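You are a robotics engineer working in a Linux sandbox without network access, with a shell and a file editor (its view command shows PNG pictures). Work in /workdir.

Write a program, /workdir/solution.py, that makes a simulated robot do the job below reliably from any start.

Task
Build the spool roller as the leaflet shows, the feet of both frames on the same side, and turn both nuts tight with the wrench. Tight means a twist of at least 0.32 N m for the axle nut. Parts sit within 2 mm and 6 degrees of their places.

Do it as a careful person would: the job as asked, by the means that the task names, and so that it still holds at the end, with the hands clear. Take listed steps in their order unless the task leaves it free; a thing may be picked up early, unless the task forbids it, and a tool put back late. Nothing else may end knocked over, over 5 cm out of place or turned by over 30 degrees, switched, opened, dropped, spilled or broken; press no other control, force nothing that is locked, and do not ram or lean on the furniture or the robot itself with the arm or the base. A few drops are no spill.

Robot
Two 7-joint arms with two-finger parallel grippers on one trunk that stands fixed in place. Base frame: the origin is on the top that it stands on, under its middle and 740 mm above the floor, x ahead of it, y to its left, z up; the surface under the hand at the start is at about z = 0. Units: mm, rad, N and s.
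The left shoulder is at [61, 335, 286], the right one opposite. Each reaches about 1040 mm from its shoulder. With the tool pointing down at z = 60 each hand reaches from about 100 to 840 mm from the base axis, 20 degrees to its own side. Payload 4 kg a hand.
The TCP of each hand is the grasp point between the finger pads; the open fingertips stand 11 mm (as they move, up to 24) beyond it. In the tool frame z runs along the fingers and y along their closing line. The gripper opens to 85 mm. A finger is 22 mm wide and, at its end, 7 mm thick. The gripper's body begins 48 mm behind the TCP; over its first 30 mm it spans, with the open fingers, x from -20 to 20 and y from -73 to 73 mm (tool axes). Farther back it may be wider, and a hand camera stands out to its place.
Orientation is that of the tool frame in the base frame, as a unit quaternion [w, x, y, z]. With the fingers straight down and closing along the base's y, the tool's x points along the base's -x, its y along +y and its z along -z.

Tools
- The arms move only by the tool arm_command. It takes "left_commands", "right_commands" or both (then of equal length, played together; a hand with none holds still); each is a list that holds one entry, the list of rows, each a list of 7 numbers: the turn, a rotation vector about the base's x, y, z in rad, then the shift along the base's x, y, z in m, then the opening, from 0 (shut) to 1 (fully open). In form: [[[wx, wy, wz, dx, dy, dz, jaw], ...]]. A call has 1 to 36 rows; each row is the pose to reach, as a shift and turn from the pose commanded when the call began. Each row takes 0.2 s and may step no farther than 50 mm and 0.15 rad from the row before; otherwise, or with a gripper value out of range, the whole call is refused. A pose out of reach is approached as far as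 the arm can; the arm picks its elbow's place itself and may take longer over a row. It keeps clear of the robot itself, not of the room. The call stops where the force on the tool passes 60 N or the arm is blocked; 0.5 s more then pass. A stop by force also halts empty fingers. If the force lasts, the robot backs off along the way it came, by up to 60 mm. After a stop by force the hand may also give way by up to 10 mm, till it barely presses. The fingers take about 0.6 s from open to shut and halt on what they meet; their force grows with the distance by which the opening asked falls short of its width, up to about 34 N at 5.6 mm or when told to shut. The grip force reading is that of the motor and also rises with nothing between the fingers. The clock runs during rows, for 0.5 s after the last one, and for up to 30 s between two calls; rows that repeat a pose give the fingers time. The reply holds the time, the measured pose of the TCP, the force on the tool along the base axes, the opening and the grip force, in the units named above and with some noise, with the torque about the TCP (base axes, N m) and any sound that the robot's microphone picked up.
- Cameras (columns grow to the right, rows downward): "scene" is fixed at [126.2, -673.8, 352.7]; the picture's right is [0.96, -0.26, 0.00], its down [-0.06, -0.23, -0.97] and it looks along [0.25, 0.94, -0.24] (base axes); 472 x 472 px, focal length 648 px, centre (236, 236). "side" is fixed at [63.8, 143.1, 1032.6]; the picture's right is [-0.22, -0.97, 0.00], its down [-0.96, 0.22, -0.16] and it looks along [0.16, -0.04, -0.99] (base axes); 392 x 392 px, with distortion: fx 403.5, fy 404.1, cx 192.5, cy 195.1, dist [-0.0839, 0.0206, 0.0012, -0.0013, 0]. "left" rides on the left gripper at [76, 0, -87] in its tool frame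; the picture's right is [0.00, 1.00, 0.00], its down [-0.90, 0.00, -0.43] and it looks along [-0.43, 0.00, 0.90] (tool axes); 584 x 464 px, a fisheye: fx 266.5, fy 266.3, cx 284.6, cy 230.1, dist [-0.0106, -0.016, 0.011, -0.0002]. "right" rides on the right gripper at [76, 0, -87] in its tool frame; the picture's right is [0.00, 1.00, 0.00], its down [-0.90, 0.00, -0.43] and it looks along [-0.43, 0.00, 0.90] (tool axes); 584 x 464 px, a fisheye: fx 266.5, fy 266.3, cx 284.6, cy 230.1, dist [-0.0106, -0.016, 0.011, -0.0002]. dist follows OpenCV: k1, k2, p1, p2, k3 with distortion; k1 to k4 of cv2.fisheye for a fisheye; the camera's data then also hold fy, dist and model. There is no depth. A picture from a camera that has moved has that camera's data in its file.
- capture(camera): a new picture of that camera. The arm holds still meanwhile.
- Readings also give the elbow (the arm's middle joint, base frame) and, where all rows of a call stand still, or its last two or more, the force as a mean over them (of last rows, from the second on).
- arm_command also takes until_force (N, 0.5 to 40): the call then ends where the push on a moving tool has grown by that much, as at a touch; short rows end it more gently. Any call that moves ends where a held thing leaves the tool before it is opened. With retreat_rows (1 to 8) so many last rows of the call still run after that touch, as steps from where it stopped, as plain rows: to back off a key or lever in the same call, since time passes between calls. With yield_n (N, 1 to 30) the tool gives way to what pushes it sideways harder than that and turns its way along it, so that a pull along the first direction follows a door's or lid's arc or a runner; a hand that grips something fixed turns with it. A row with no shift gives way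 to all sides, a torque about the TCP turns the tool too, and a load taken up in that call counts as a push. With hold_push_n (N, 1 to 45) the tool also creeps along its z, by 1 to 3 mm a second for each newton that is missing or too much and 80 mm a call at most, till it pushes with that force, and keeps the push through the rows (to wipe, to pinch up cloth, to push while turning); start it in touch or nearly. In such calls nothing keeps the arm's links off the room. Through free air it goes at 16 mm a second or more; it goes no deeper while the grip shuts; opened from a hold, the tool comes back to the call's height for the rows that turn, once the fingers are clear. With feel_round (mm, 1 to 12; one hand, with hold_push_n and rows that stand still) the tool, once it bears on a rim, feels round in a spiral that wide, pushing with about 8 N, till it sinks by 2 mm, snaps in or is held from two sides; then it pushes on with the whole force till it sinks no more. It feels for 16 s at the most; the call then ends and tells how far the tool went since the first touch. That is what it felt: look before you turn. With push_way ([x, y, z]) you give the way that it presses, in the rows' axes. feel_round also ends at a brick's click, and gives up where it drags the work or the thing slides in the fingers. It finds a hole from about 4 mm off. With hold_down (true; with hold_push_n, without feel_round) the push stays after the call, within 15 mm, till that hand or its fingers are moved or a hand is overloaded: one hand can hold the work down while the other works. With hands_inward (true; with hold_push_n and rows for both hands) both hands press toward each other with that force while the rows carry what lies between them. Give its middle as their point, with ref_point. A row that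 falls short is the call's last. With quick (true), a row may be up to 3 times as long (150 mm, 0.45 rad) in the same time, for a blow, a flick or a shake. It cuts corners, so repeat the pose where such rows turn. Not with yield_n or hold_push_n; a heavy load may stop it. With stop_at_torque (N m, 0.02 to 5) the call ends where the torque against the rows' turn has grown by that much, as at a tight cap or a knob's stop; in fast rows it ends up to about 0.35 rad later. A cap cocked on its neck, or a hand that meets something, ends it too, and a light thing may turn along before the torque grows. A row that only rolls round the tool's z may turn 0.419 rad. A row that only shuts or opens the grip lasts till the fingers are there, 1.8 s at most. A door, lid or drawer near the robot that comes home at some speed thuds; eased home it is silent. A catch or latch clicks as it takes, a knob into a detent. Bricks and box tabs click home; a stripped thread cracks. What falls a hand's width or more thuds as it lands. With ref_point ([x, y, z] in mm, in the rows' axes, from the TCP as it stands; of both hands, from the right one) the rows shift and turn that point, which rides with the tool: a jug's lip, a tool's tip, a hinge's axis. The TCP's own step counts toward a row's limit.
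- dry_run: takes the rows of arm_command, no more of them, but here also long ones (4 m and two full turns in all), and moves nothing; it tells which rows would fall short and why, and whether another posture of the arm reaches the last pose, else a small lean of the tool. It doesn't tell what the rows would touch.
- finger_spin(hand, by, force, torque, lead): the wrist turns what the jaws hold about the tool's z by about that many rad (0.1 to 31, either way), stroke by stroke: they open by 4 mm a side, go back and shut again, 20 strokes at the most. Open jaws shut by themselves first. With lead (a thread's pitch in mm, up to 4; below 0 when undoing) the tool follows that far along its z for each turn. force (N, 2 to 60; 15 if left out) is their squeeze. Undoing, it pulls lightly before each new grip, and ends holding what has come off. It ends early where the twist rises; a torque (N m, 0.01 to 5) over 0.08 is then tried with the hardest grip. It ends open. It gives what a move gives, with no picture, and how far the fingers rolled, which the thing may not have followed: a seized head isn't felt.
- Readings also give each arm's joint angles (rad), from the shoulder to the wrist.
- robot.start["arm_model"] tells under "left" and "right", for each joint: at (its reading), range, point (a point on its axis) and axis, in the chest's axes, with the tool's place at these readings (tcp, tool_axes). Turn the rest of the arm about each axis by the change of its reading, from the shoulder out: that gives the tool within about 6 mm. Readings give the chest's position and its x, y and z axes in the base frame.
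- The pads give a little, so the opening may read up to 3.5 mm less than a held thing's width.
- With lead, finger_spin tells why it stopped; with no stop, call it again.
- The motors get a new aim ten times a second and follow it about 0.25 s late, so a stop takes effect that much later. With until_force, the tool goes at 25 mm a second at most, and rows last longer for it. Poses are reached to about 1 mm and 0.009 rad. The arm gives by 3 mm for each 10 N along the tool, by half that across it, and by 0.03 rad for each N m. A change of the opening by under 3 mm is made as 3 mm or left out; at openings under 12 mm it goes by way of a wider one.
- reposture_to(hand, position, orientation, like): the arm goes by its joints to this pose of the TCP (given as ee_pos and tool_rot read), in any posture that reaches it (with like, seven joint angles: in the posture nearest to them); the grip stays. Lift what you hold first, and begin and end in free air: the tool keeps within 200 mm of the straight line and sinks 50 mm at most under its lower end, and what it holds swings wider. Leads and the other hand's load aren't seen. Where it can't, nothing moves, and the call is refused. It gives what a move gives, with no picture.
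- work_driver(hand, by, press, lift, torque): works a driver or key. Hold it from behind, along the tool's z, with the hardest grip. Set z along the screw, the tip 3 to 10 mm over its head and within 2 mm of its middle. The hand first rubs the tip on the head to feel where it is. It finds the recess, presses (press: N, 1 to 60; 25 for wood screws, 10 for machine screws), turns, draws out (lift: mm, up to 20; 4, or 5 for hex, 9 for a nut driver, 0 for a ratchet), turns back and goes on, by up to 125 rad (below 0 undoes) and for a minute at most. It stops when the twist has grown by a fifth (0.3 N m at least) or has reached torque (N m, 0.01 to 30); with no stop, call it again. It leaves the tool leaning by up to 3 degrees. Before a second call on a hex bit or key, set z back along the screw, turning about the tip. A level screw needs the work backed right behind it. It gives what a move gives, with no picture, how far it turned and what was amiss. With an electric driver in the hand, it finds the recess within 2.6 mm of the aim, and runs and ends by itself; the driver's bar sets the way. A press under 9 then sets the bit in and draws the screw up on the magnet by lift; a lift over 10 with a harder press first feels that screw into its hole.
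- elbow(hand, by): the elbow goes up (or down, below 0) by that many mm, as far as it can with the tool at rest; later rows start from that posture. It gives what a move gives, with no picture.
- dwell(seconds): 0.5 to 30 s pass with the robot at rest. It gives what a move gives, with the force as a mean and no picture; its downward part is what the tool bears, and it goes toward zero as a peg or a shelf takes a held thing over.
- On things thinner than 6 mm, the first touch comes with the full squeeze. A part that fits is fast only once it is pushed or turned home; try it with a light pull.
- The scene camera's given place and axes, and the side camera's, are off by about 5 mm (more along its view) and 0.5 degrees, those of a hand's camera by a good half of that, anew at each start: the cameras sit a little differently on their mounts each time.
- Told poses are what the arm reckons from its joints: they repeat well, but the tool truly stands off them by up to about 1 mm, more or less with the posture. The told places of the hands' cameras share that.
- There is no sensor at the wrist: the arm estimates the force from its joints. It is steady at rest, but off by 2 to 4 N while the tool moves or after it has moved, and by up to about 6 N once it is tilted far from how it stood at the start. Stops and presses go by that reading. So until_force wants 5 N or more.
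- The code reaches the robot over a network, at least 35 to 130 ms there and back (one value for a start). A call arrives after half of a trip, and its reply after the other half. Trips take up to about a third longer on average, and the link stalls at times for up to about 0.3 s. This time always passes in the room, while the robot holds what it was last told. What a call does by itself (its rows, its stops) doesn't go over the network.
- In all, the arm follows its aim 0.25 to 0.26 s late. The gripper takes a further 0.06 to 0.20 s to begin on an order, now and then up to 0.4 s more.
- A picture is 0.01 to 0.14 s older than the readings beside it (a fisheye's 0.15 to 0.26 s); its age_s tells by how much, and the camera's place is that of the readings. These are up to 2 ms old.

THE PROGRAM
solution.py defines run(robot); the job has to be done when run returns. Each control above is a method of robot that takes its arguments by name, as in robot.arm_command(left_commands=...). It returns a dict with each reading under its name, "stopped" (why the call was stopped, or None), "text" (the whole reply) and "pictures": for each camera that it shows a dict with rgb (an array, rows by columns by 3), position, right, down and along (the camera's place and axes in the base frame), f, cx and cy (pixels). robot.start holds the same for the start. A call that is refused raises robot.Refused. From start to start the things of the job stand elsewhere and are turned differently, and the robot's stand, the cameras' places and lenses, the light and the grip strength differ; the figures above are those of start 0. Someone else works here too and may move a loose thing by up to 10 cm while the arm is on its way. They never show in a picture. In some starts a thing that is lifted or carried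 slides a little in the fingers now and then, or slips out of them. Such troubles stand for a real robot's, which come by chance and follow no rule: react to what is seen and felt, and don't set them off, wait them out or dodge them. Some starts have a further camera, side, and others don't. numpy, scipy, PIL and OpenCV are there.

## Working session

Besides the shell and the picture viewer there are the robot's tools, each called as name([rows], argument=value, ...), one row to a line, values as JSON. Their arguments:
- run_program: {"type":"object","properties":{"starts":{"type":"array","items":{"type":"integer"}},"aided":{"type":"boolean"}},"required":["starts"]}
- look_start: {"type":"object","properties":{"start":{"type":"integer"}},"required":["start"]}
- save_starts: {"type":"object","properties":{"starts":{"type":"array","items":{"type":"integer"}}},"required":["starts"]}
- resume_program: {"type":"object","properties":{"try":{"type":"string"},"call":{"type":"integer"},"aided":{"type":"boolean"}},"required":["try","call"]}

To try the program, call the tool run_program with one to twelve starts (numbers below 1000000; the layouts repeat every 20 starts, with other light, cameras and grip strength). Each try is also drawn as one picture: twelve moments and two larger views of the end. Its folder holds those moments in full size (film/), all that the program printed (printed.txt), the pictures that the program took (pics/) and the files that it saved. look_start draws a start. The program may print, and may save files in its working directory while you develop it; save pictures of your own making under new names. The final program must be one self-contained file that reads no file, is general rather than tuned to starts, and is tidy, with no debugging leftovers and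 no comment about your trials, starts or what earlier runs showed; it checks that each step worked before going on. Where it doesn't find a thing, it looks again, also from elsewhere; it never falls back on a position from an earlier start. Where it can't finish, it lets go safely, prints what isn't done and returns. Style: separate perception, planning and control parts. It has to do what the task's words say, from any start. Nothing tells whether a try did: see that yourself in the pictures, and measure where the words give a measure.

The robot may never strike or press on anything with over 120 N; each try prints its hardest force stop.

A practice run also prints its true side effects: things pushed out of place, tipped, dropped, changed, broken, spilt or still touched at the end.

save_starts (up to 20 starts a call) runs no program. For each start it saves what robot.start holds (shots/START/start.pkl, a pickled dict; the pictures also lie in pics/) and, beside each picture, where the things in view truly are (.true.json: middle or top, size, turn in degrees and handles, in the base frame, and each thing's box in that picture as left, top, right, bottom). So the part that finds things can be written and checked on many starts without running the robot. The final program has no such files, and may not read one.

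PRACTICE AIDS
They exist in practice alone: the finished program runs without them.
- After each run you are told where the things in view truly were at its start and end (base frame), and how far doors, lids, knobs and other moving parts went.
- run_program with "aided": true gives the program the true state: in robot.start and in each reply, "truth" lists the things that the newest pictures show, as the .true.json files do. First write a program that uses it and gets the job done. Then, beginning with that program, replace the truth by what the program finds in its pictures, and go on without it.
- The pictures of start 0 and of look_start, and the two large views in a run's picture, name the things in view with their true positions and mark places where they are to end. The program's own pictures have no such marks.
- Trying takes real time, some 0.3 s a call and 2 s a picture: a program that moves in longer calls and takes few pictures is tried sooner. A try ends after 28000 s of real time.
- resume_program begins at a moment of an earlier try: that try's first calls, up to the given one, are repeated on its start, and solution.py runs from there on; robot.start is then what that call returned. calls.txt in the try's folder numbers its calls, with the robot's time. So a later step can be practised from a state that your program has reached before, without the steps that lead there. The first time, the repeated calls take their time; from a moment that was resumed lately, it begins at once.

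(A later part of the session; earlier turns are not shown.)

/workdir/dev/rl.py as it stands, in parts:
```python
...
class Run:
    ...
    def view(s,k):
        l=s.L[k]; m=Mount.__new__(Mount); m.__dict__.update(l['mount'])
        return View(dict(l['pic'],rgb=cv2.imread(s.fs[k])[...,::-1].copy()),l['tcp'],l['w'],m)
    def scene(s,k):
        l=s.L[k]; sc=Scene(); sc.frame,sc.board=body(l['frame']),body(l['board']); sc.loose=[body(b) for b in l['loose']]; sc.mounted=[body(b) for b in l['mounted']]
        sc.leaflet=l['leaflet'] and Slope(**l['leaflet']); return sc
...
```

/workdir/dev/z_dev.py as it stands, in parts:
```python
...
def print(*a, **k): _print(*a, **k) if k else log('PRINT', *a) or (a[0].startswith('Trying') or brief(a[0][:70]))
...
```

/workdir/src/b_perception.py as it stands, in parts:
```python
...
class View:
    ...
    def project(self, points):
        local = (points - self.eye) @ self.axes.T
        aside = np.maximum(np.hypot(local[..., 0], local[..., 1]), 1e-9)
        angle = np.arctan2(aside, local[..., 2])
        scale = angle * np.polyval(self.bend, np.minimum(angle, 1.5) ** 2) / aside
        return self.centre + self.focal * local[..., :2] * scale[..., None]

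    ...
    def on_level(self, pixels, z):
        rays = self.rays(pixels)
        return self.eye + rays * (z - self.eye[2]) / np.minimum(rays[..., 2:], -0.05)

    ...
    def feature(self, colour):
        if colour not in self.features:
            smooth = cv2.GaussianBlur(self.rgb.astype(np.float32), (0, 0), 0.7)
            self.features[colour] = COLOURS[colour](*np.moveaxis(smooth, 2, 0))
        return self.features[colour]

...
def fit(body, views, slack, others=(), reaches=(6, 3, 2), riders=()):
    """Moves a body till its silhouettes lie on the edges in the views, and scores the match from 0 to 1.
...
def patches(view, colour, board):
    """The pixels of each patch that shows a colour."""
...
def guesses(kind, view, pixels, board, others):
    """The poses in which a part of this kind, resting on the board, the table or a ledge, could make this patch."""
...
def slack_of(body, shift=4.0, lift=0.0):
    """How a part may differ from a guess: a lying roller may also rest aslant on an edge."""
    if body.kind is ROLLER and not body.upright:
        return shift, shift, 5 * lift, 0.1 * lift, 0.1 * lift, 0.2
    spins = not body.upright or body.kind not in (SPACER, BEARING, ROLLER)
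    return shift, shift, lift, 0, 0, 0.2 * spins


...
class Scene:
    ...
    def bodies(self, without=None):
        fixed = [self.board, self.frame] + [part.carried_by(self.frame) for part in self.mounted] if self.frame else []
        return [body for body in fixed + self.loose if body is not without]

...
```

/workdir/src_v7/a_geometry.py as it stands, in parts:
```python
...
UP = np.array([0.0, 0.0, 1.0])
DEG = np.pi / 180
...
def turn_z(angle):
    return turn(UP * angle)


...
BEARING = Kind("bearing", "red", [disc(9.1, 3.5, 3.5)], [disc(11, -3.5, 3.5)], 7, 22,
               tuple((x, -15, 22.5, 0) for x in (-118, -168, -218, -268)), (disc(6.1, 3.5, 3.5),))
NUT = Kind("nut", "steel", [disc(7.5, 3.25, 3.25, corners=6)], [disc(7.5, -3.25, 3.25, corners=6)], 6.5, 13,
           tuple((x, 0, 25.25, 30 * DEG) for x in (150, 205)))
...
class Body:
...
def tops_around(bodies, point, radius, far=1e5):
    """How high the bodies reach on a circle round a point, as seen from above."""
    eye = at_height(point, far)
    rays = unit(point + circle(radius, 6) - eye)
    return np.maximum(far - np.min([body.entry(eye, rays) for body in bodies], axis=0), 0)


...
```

View /tmp/a.png

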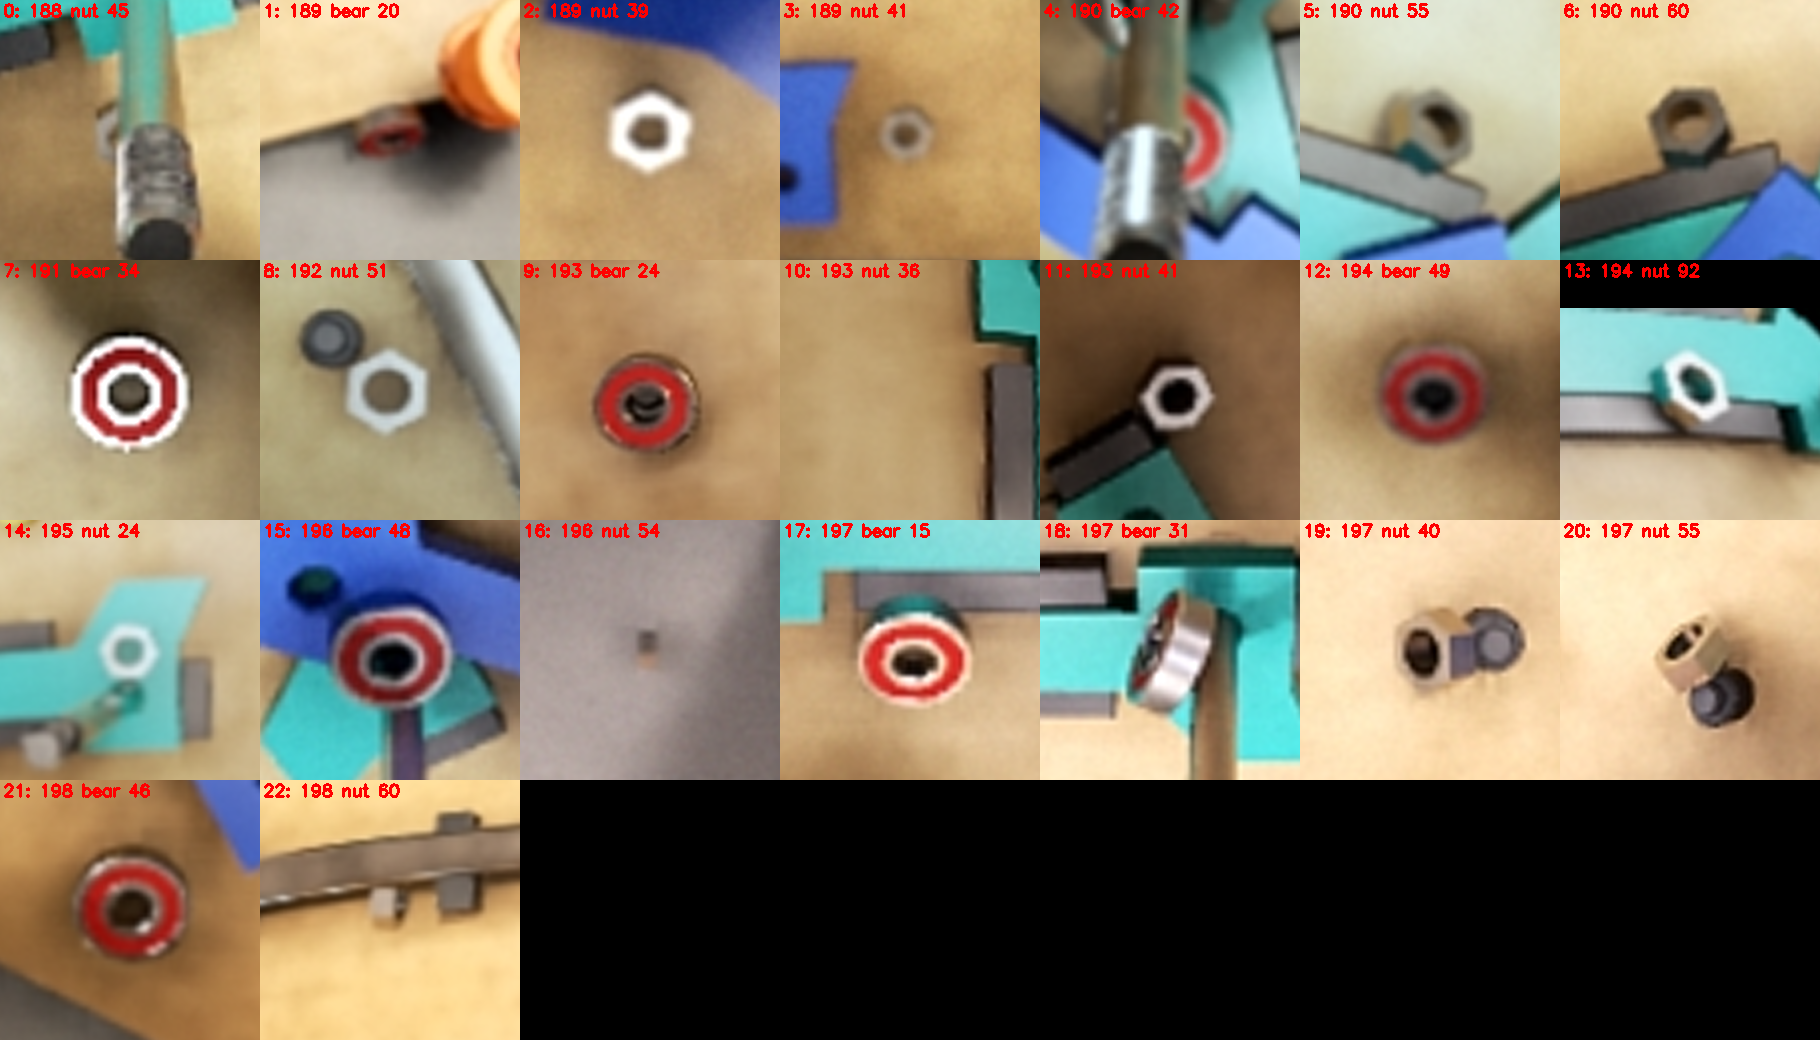

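View /tmp/b.png

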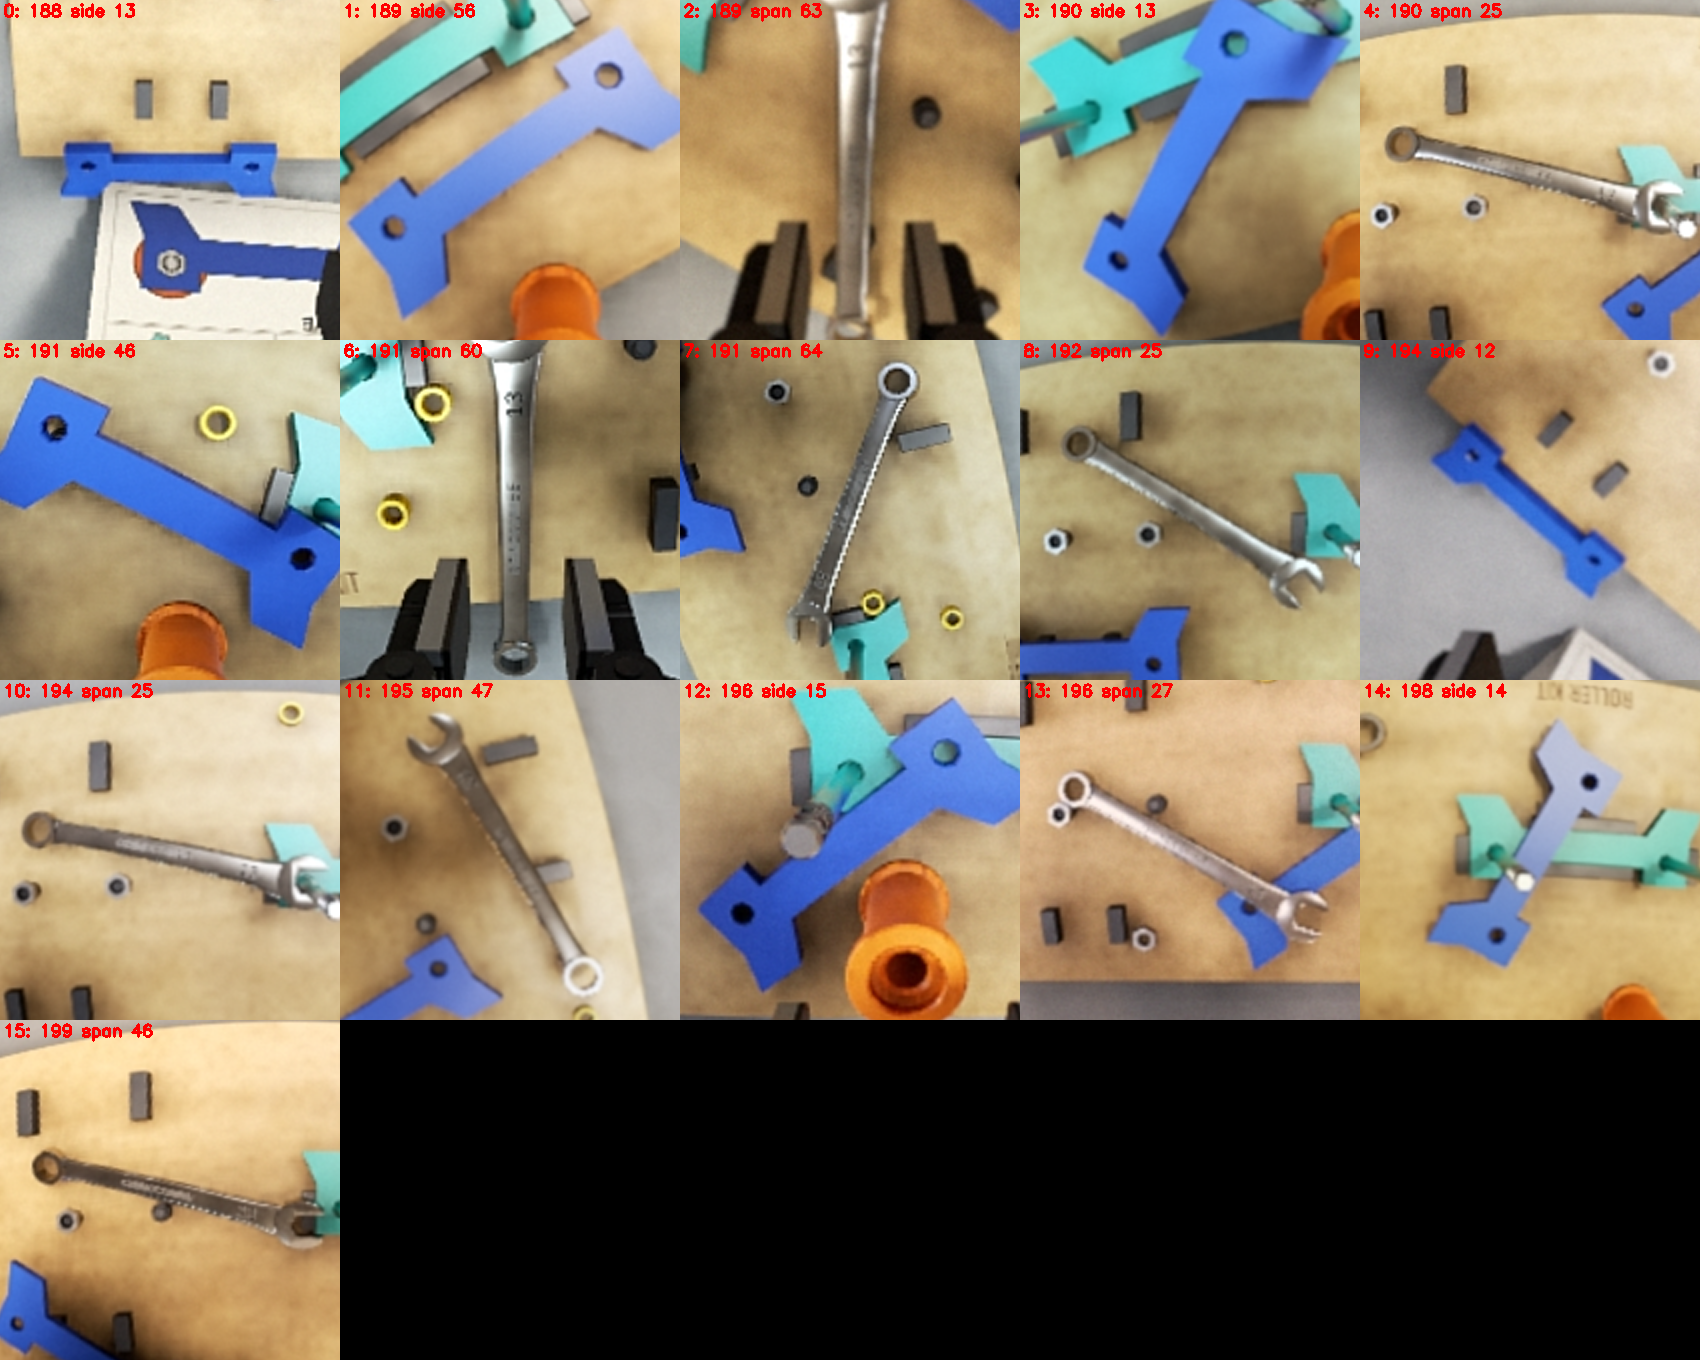

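```bash
cd /workdir; f(){ awk -v a=$2 -v b=$3 '$1>=a && $1<=b' runs/021_start$1/log.txt | grep -E "look_again|grasp|touch<pick|grip<pick|##|DROPPED" | sed 's/np.float64//g; s/ F \[/ F[/; s/T \[[^]]*\]//; s/ q .*stopped/ stopped/; s/ q [-0-9].*//' | cut -c1-210; echo; }; f 189 280 320; f 191 154 270; f 192 435 520; f 193 226 262; f 198 372 400
```

```text
 281.3 ## OK
 281.3 ## 
 283.2 DROPPED nut [ 369.8 -207.   165.6]
 289.3 ## @[371, -206, 17] t180
 295.8 look_again None None
 295.8 ## MOVED(None)
 302.9 look_again nut [ 305.04 -295.37   25.25] up s0.54 truth-est [-0.04  0.37 -0.25] tilt 0 moved 0.2
 302.9 ## |lnut
 302.9 grasp Pose(place=array([ 305.04, -295.37,   46.89]), yaw=(2.0978330011597848), tilt=(0.0)) [ 0.    0.   21.64] 0.768920537671868
 309.4 l touch<pick<take<run [ 305.  -295.6   45.9] y-239.5 t0.0 r188 d [-0.  -0.2 -1. ] F[-0.3  0.4  1.1]  w 22.8
 310.5 l nudge<grip<pick<take [ 305.2 -295.4   47.4] y-239.5 t0.1 r188 d [ 0.2 -0.   0.5] F[-0.3  0.6  1.4]  w 12.7
 311.9 ## OK
 311.9 ## 
 317.6 DROPPED nut [313.6 -98.4 165.3]

 154.7 DROPPED bearing [587.1 -48.6 165.7]
 162.5 ## @[570, 16, 18] t0
 167.5 look_again bearing [572.51  14.16  25.5 ] up s0.85 truth-est [-2.51  1.84 -7.5 ] tilt 0 moved 1.0
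 167.5 ## |rbear
 167.5 grasp Pose(place=array([572.51,  14.16,  47.15]), yaw=(2.6179938779914944), tilt=(0.0)) [ 0.    0.   21.65] 0.008420665954829066
 173.5 r touch<pick<take<run [573.1  14.4  47.6] y-210.0 t0.0 r113 d [0.6 0.2 0.5] F[0.6 0.  0.8]  w 32.3
 174.9 r nudge<grip<pick<take [573.1  14.4  47.5] y-210.0 t0.0 r113 d [0.6 0.2 0.4] F[0.5 0.1 0.9]  w 0.0
 176.3 ## [the fingers missed the bearing]
 196.7 ## @[570, 16, 18] t0
 207.3 look_again bearing [566.98  17.94  25.5 ] up s0.86 truth-est [ 3.02 -1.94 -7.5 ] tilt 0 moved 6.1
 207.3 ## MOVED(6)
 207.3 ## |rbear
 207.3 grasp Pose(place=array([566.98,  17.94,  47.15]), yaw=(5.759586531581287), tilt=(0.0)) [ 0.    0.   21.65] 0.07712766171376498
 213.3 r touch<pick<take<run [566.6  18.2  46.8] y-30.0 t0.3 r272 d [-0.4  0.3 -0.3] F[0.5 0.4 0.8]  w 32.6
 214.5 r nudge<grip<pick<take [567.5  18.   46.9] y-30.0 t-0.3 r271 d [ 0.5  0.1 -0.2] F[1.1 0.9 0.1]  w 0.0
 215.6 ## [the fingers missed the bearing]
 266.2 ## @[570, 16, 18] t0

 435.9 DROPPED nut [309.3 -69.5 165. ]
 441.5 ## @[309, -77, 17] t0
 447.7 look_again nut [309.62 -76.56  17.26] up s0.50 truth-est [-0.62 -0.44 -0.26] tilt 0 moved 1.0
 447.7 ## |lnut
 447.7 grasp Pose(place=array([309.62, -76.56,  39.69]), yaw=(1.47235029987728), tilt=(0.0)) [ 0.    0.   22.43] 1.7586861270269438
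 454.6 l touch<pick<take<run [309.6 -76.9  43.9] y84.1 t-0.2 r152 d [-0.  -0.3  4.2] F[ 0.7 -0.9  1.9]  w 22.8 stopped in row 18 (left hand): the force on the tool changed by as much as was asked; the   W591
 454.6 ## [the fingers missed the nut]
 466.6 ## @[309, -77, 17] t0
 471.2 look_again nut [368.65 -28.45  25.25] up s0.47 truth-est [-59.65 -48.55  -8.25] tilt 0 moved 1.5
 471.2 ## |lnut
 471.2 grasp Pose(place=array([368.65, -28.45,  46.89]), yaw=(0.5022106260048373), tilt=(0.0)) [ 0.    0.   21.64] 0.05717250339297295
 477.4 l touch<pick<take<run [368.1 -28.7  46.9] y28.6 t-0.0 r98 d [-0.5 -0.3  0. ] F[-0.4 -0.7  1.3]  w 22.8
 478.6 l nudge<grip<pick<take [368.2 -28.8  47. ] y28.6 t-0.0 r98 d [-0.4 -0.4  0.1] F[-0.4 -0.7  1.3]  w 0.0
 479.7 ## [the fingers missed the nut]
 489.8 ## @[309, -77, 17] t0
 497.2 look_again nut [371.17 -30.01  25.22] up s0.72 truth-est [-62.17 -46.99  -8.22] tilt 0 moved 10.8
 497.2 ## MOVED(11)
 504.9 look_again nut [371.29 -29.48  25.22] up s0.71 truth-est [-62.29 -47.52  -8.22] tilt 0 moved 0.5
 504.9 ## |lnut
 504.9 grasp Pose(place=array([371.29, -29.48,  46.86]), yaw=(1.7185566975763646), tilt=(0.0)) [ 0.    0.   21.64] 0.02087378917760692
 512.0 l touch<pick<take<run [371.1 -29.4  46.9] y-261.6 t0.2 r155 d [-0.2  0.1  0. ] F[-0.3  0.3 -0.1]  w 23.6
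 513.2 l nudge<grip<pick<take [371.  -29.4  46.8] y-261.6 t0.2 r155 d [-0.3  0.1 -0.1] F[-0.1  0.4 -0.1]  w 0.0
 514.2 ## [the fingers missed the nut]
 517.2 ## FAILED

 226.9 DROPPED nut [261.7 -54.5 164.4]
 238.3 ## @[281, -64, 17] t0
 243.4 look_again nut [245.77  80.77  17.24] up s0.51 truth-est [  35.23 -144.77   -0.24] tilt 0 moved 0.2
 243.4 ## |lnut
 243.4 grasp Pose(place=array([245.77,  80.77,  39.69]), yaw=(0.7284811686704142), tilt=(0.0)) [ 0.    0.   22.45] 2.207727931183114
 250.0 l touch<pick<take<run [245.1  80.7  39.4] y41.8 t0.0 r124 d [-0.7 -0.1 -0.3] F[-1.4  1.4 -0.3]  w 22.8
 251.0 l nudge<grip<pick<take [245.4  81.4  40.2] y41.8 t-0.1 r124 d [-0.4  0.6  0.5] F[-2.4  2.6 -0.2]  w 21.6
 252.2 ## [the fingers missed the nut]
 258.9 ## @[281, -65, 17] t0

 372.2 DROPPED bearing [314.4   1.8 165.5]
 378.5 ## @[389, -48, 18] t0
 383.3 look_again bearing [387.71 -48.29  17.52] up s0.95 truth-est [1.29 0.29 0.48] tilt 0 moved 0.7
 383.3 ## |lbear
 383.3 grasp Pose(place=array([387.71, -48.29,  39.45]), yaw=(0.7853981633974483), tilt=(0.0)) [ 0.    0.   21.93] 0.09972968619384684
 389.9 l touch<pick<take<run [387.9 -49.   45.4] y44.8 t0.2 r104 d [ 0.2 -0.7  6. ] F[-1.1 -1.7  1.5]  w 32.8 stopped in row 18 (left hand): the force on the tool changed by as much as was asked; the   W516
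 389.9 ## [the fingers missed the bearing]
```

```bash
cd /workdir; f(){ awk -v a=$2 -v b=$3 '$1>=a && $1<=b' runs/021_start$1/log.txt | grep -E "look_again|touch<pick|grip<pick|## [M\[|]|DROPPED" | sed 's/np.float64//g; s/ F \[/ F[/; s/T \[[^]]*\]//; s/ q .*stopped.*/ stopped/; s/ q [-0-9].*//' | cut -c1-170; echo; }; f 190 434 600; f 197 286 470;  f 189 546 575; f 191 608 640; cd dev; cat > t75.py <<'E'
from rl import *
R=Run('021_start189'); sc=R.scene(39); v=R.view(39)
part=[b for b in sc.loose if b.kind is NUT][-1]; print(part.place,part.upright,part.score)
others=sc.bodies(without=part)
s=fit(part,[v],slack_of(part,3),others); print(s.place,s.score,s.shown)
for px in patches(v,'steel',sc.board): print(len(px),v.on_level(px.mean(0),20).round())
g=Body(NUT,np.array([371,-206,17.25]),turn_z(129*DEG)); s=fit(g,[v],slack_of(g),others); print(s.place,s.score,s.shown)
c=v.project(g.place+3*UP).astype(int); print(v.feature('steel')[c[1]-14:c[1]+15:2,c[0]-14:c[0]+15:2].round().astype(int))
R=Run('021_start191'); sc=R.scene(19); print([(b.kind.name,b.place.round()) for b in sc.loose])
E
python3 t75.py
```

```text
 434.3 DROPPED nut [313.9 -28.4 165.3]
 445.2 look_again nut [322.74 -65.67  20.5 ] lying s0.69 truth-est [-46.74  41.67   0.5 ] tilt 38 moved 1.2
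 445.2 ## |rnut*
 452.2 r touch<pick<take<run [333.  -62.5  52. ] y13.7 t-0.1 r280 d [ 0.   0.7 12.1] F[-0.2 -0.2 -0.8]  w 18.9 stopped
 452.2 ## [the fingers missed the nut]
 463.7 look_again None None
 463.7 ## MOVED(None)
 481.5 look_again nut [ 304.97 -245.12   25.25] up s0.69 truth-est [ 0.03  0.12 -0.25] tilt 0 moved 0.2
 481.5 ## |lnut
 487.8 l touch<pick<take<run [ 305.4 -245.3   47.1] y-239.2 t-0.0 r194 d [ 0.4 -0.2  0.2] F[ 0.3 -1.1  2. ]  w 22.4
 488.9 l nudge<grip<pick<take [ 305.3 -245.4   46.9] y-239.2 t-0.0 r194 d [ 0.3 -0.3  0. ] F[ 0.4 -1.   2.1]  w 12.9
 497.6 DROPPED nut [304.9  10.7 164.4]
 516.1 look_again None None
 516.1 ## MOVED(None)
 534.2 look_again nut [193.74 167.67  20.5 ] lying s0.53 truth-est [  82.26 -191.67    0.5 ] tilt 38 moved 2.2
 534.2 ## |rnut*
 541.1 r touch<pick<take<run [199.2 163.4  39.8] y-214.8 t0.0 r50 d [-0.3 -0.3 -0.1] F[ 1.   0.2 -2.6]  w 22.8
 542.1 r nudge<grip<pick<take [199.3 163.5  39.8] y-214.8 t0.0 r50 d [-0.2 -0.2 -0.1] F[ 1.   0.2 -2.6]  w 0.0
 543.2 ## [the fingers missed the nut]

 286.5 DROPPED nut [ 309.6 -121.9  164. ]
 317.1 look_again None None
 317.1 ## MOVED(None)
 324.2 look_again nut [ 305.32 -195.14   25.25] up s0.69 truth-est [-0.32  0.14 -0.25] tilt 0 moved 0.1
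 324.2 ## |rnut
 330.7 r touch<pick<take<run [ 305.2 -195.4   46.5] y-59.6 t0.0 r251 d [-0.1 -0.3 -0.4] F[0.7 0.6 1. ]  w 22.4
 331.9 r nudge<grip<pick<take [ 305.2 -195.4   46.5] y-59.6 t0.0 r251 d [-0.1 -0.3 -0.4] F[0.6 0.6 1. ]  w 12.9
 337.2 DROPPED nut [327.4 -39.1 164.9]
 389.8 look_again nut [329.03 -74.2   17.26] up s0.92 truth-est [-0.03  0.2  -0.26] tilt 0 moved 0.1
 389.8 ## |rnut
 396.5 r touch<pick<take<run [328.9 -74.4  39.9] y-19.7 t0.1 r263 d [-0.1 -0.2  0.2] F[-0.4  1.1  0. ]  w 22.4
 397.6 r nudge<grip<pick<take [329.  -74.3  39.9] y-19.7 t0.1 r263 d [-0.  -0.1  0.2] F[-0.6  0.9  0.1]  w 12.9
 402.1 DROPPED nut [321.1   6.1 166.1]
 411.6 ## [found no way to take the nut]
 417.5 ## [found no way to take the nut]
 428.4 look_again nut [331.34 -24.01  17.26] up s0.82 truth-est [-0.34 -0.99 -0.26] tilt 0 moved 0.8
 428.4 ## |rnut*
 434.5 r touch<pick<take<run [338.2 -22.5  40.1] y12.7 t0.2 r286 d [ 0.  -0.   0.4] F[0.9 1.9 0.7]  w 22.8
 435.4 r nudge<grip<pick<take [338.3 -22.4  40.4] y12.7 t0.2 r286 d [0.1 0.1 0.7] F[-1.1  0.1  1.2]  w 12.9
 454.1 look_again nut [370.56  44.39  17.25] up s0.86 truth-est [-0.56 -0.39 -0.25] tilt 0 moved 0.8
 454.1 ## |rnut
 461.1 r touch<pick<take<run [370.5  44.4  39.2] y-44.8 t0.1 r242 d [-0.1  0.  -0.5] F[-0.1  0.1  0.8]  w 22.1
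 462.0 r nudge<grip<pick<take [370.5  44.4  40.3] y-44.8 t0.1 r242 d [-0.1  0.   0.6] F[0.  0.6 1.7]  w 12.9

 546.2 DROPPED spanner [ 278.  -225.8  169.9]
 568.2 look_again spanner [ 333.64 -188.16   18.55] up s0.56 truth-est [-1.38  2.29  6.45] tilt 6 moved 1.2
 568.2 ## |lspan
 574.1 l touch<pick<take<run [ 286.2 -222.2   42.9] y-146.4 t0.3 r280 d [-0.1 -0.4  3.2] F[-0.8  1.3  5.8]  w 22.4
 574.1 ## [the fingers missed the spanner]

 608.4 DROPPED spanner [ 630.8 -107.4  170.3]
 626.5 look_again spanner [644.   -33.08  18.57] up s0.55 truth-est [-1.86 -1.46 -1.57] tilt 0 moved 1.1
 626.5 ## |rspan
 632.3 r touch<pick<take<run [642.  -91.2  39.9] y-94.0 t0.0 r227 d [ 0.1 -0.1  0.2] F[ 1.4 -0.8  0.5]  w 23.5
 633.5 r nudge<grip<pick<take [642.6 -90.6  42.6] y-94.0 t0.1 r227 d [0.7 0.5 2.9] F[0.4 0.8 3.9]  w 0.0
 634.6 ## [the fingers missed the spanner]

[ 371.09 -206.9    17.26] True 0.8035663096752931
[ 371.39 -207.23   17.26] 0.41452020366369485 1.0
788 [ 388. -345.   20.]
998 [ 354. -352.   20.]
5791 [ 372. -261.   20.]
125 [ 231. -352.   20.]
1310 [ 233. -280.   20.]
273 [ 301. -296.   20.]
89 [ 305. -241.   20.]
335 [ 371. -207.   20.]
12 [ 235. -210.   20.]
1182 [ 392. -118.   20.]
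560 [ 326. -139.   20.]
1255 [ 292. -148.   20.]
15 [395. -73.  20.]
13 [406. -67.  20.]
13 [393. -59.  20.]
220 [238. -70.  20.]
23 [377. -52.  20.]
393 [309. -39.  20.]
15 [410.  85.  20.]
37 [226.  50.  20.]
94 [358. 129.  20.]
227 [255. 132.  20.]
11 [336. 126.  20.]
21 [326. 135.  20.]
20 [285. 126.  20.]
36 [344. 169.  20.]
121 [ 709. -378.   20.]
37 [ 615. -371.   20.]
5379 [ 543. -255.   20.]
11814 [ 49. -59.  20.]
48 [ 199. -464.   20.]
24 [ 147. -505.   20.]
54 [ 210. -441.   20.]
532 [ 511. -330.   20.]
97 [ 144. -474.   20.]
13 [ 691. -349.   20.]
129 [ 150. -449.   20.]
47 [ 100. -458.   20.]
17 [ 154. -427.   20.]
200 [ 460. -280.   20.]
16 [ 641. -315.   20.]
79 [  47. -397.   20.]
10 [ 466. -240.   20.]
365 [ 532. -177.   20.]
90 [ 661. -119.   20.]
249 [ 424. -124.   20.]
11977 [577. 140.  20.]
11 [667. -28.  20.]
14 [637. -36.  20.]
95 [-786.   92.   20.]
26 [1556.  924.   20.]
144 [-1318.   480.    20.]
74 [2023. 1528.   20.]
22 [-3020.  1071.    99.]
205 [-2917.  1310.   202.]
82 [413. 225.  20.]
76 [175. 176.  20.]
10 [2681. 2575.  114.]
261 [352. 286.  20.]
489 [202. 315.  20.]
52 [2709. 2551.  314.]
203 [2514. 2702.  311.]
17 [2349. 2810.   39.]
76 [-2804.  1520.   349.]
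58 [2214. 2896.  165.]
16 [347. 507.  20.]
22 [-2846.  1397.   623.]
60 [ 469. -347.   20.]
15 [ 395. -356.   20.]
319 [ 361. -366.   20.]
59 [ 380. -345.   20.]
71 [ 386. -323.   20.]
75 [ 362. -258.   20.]
27 [ 379. -239.   20.]
[ 371.28 -206.75   17.25] 0.4806124056369369 1.0
[[-76 -75 -74 -75 -76 -76 -73 -73 -71 -69 -67 -66 -65 -63 -63]
 [-75 -75 -75 -73 -74 -71 -65 -56 -58 -62 -66 -66 -65 -62 -62]
 [-74 -74 -71 -68 -65 -48 -24 -13 -15 -31 -54 -65 -64 -62 -61]
 [-74 -71 -66 -52 -26 -11  -4  -1  -2  -6 -19 -47 -59 -61 -60]
 [-76 -71 -53 -23  -6  -2  -4  -6  -5  -2  -5 -14 -35 -56 -59]
 [-76 -71 -45 -14  -3  -7 -20 -29 -26 -13  -3  -3 -17 -48 -60]
 [-77 -72 -45 -13  -5 -19 -51 -66 -63 -30  -6  -2 -15 -45 -59]
 [-76 -71 -42 -12  -6 -26 -61 -72 -70 -34  -7  -4 -21 -51 -62]
 [-76 -72 -43 -10  -3 -12 -37 -58 -56 -22  -5  -6 -32 -59 -62]
 [-77 -74 -51 -19  -5  -4  -8 -13 -14  -9  -3 -11 -39 -63 -65]
 [-79 -77 -68 -45 -26 -11  -3  -1  -3 -10 -17 -33 -56 -69 -69]
 [-80 -78 -77 -72 -59 -38 -20 -12 -17 -34 -51 -63 -70 -73 -72]
 [-79 -80 -79 -78 -75 -68 -55 -44 -53 -65 -72 -72 -72 -71 -73]
 [-80 -80 -80 -79 -78 -78 -76 -71 -72 -73 -72 -73 -73 -73 -73]
 [-81 -83 -81 -79 -80 -81 -78 -77 -76 -75 -73 -73 -73 -73 -72]]
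[('roller', array([417., 102.,  18.])), ('roller', array([627.,  23.,  48.])), ('side frame', array([741.,  31.,  28.])), ('bearing', array([372., -60.,  22.])), ('bearing', array([322., -60.,  22.])), ('bearing', array([272., -60.,  22.])), ('spanner', array([ 810., -112.,   28.])), ('nut', array([690., -45.,  25.])), ('nut', array([745., -45.,  25.])), ('spacer', array([232.,  50.,   4.])), ('spacer', array([232., -56.,   4.])), ('spacer', array([ 593., -105.,   18.])), ('spacer', array([638., -65.,  18.])), ('bearing', array([572.,  13.,  26.]))]
```

```bash
cd /workdir/dev; cat > t75.py <<'E'
from rl import *
R=Run('021_start191'); sc=R.scene(18); v=R.view(18); o=sc.bodies()
print(v.eye,[(b.kind.name,b.place.round()) for b in sc.loose if b.kind is BEARING])
for px in patches(v,'red',sc.board):
    for g in guesses(BEARING,v,px,sc.board,o):
        t=fit(g,[v],slack_of(g),o,(6,3)); print(len(px),g.place.round(),t.place.round(),round(t.score,2),tops_around(o,g.place,3))
E
python3 t75.py
```

```text
[618.27 -69.76 312.43] [('bearing', array([372., -60.,  22.])), ('bearing', array([322., -60.,  22.])), ('bearing', array([272., -60.,  22.]))]
22 [1022.    6.    4.] [1022.    6.    4.] 0.0 [0. 0. 0. 0. 0. 0.]
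81 [1002.   28.    4.] [1002.   28.    4.] 0.0 [0. 0. 0. 0. 0. 0.]
147 [369. -60.  18.] [369. -60.  18.] 0.0 [26. 26. 26. 26. 26. 26.]
222 [571.  16.  18.] [570.  16.  18.] 0.89 [14.   14.   14.   22.01 14.   14.  ]
222 [572.  13.  26.] [572.  13.  26.] 0.9 [14.   14.   14.   22.01 14.   14.  ]
136 [319. -60.  18.] [319. -60.  18.] 0.0 [26. 26. 26. 26. 26. 26.]
107 [268. -60.  18.] [268. -60.  18.] 0.0 [26. 26. 26. 26. 26. 26.]
33 [793. 203.   4.] [798. 201.   4.] 0.03 [0. 0. 0. 0. 0. 0.]
49 [780. 235.   4.] [780. 235.   4.] 0.0 [0. 0. 0. 0. 0. 0.]
58 [597. 204.   4.] [603. 207.   4.] 0.18 [ 0.    0.    0.   22.01  0.    0.  ]
58 [598. 185.  26.] [603. 184.  26.] 0.05 [ 0.    0.    0.   22.01  0.    0.  ]
13 [644. 216.   4.] [644. 217.   4.] 0.0 [ 0.    0.    0.   22.01  0.    0.  ]
13 [642. 195.  26.] [642. 195.  26.] 0.0 [ 0.    0.    0.   22.01  0.    0.  ]
66 [620. 235.   4.] [620. 234.   4.] 0.25 [ 0.    0.    0.   22.01  0.    0.  ]
66 [620. 213.  26.] [619. 214.  26.] 0.2 [ 0.    0.    0.   22.01  0.    0.  ]
27 [519. 347.  26.] [519. 347.  26.] 0.0 [ 0.    0.    0.   22.01  0.    0.  ]
20 [369. 343.  26.] [369. 343.  26.] 0.0 [ 0.    0.    0.   22.01  0.    0.  ]
12 [302. 366.  26.] [302. 366.  26.] 0.0 [ 0.    0.    0.   22.01  0.    0.  ]
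```

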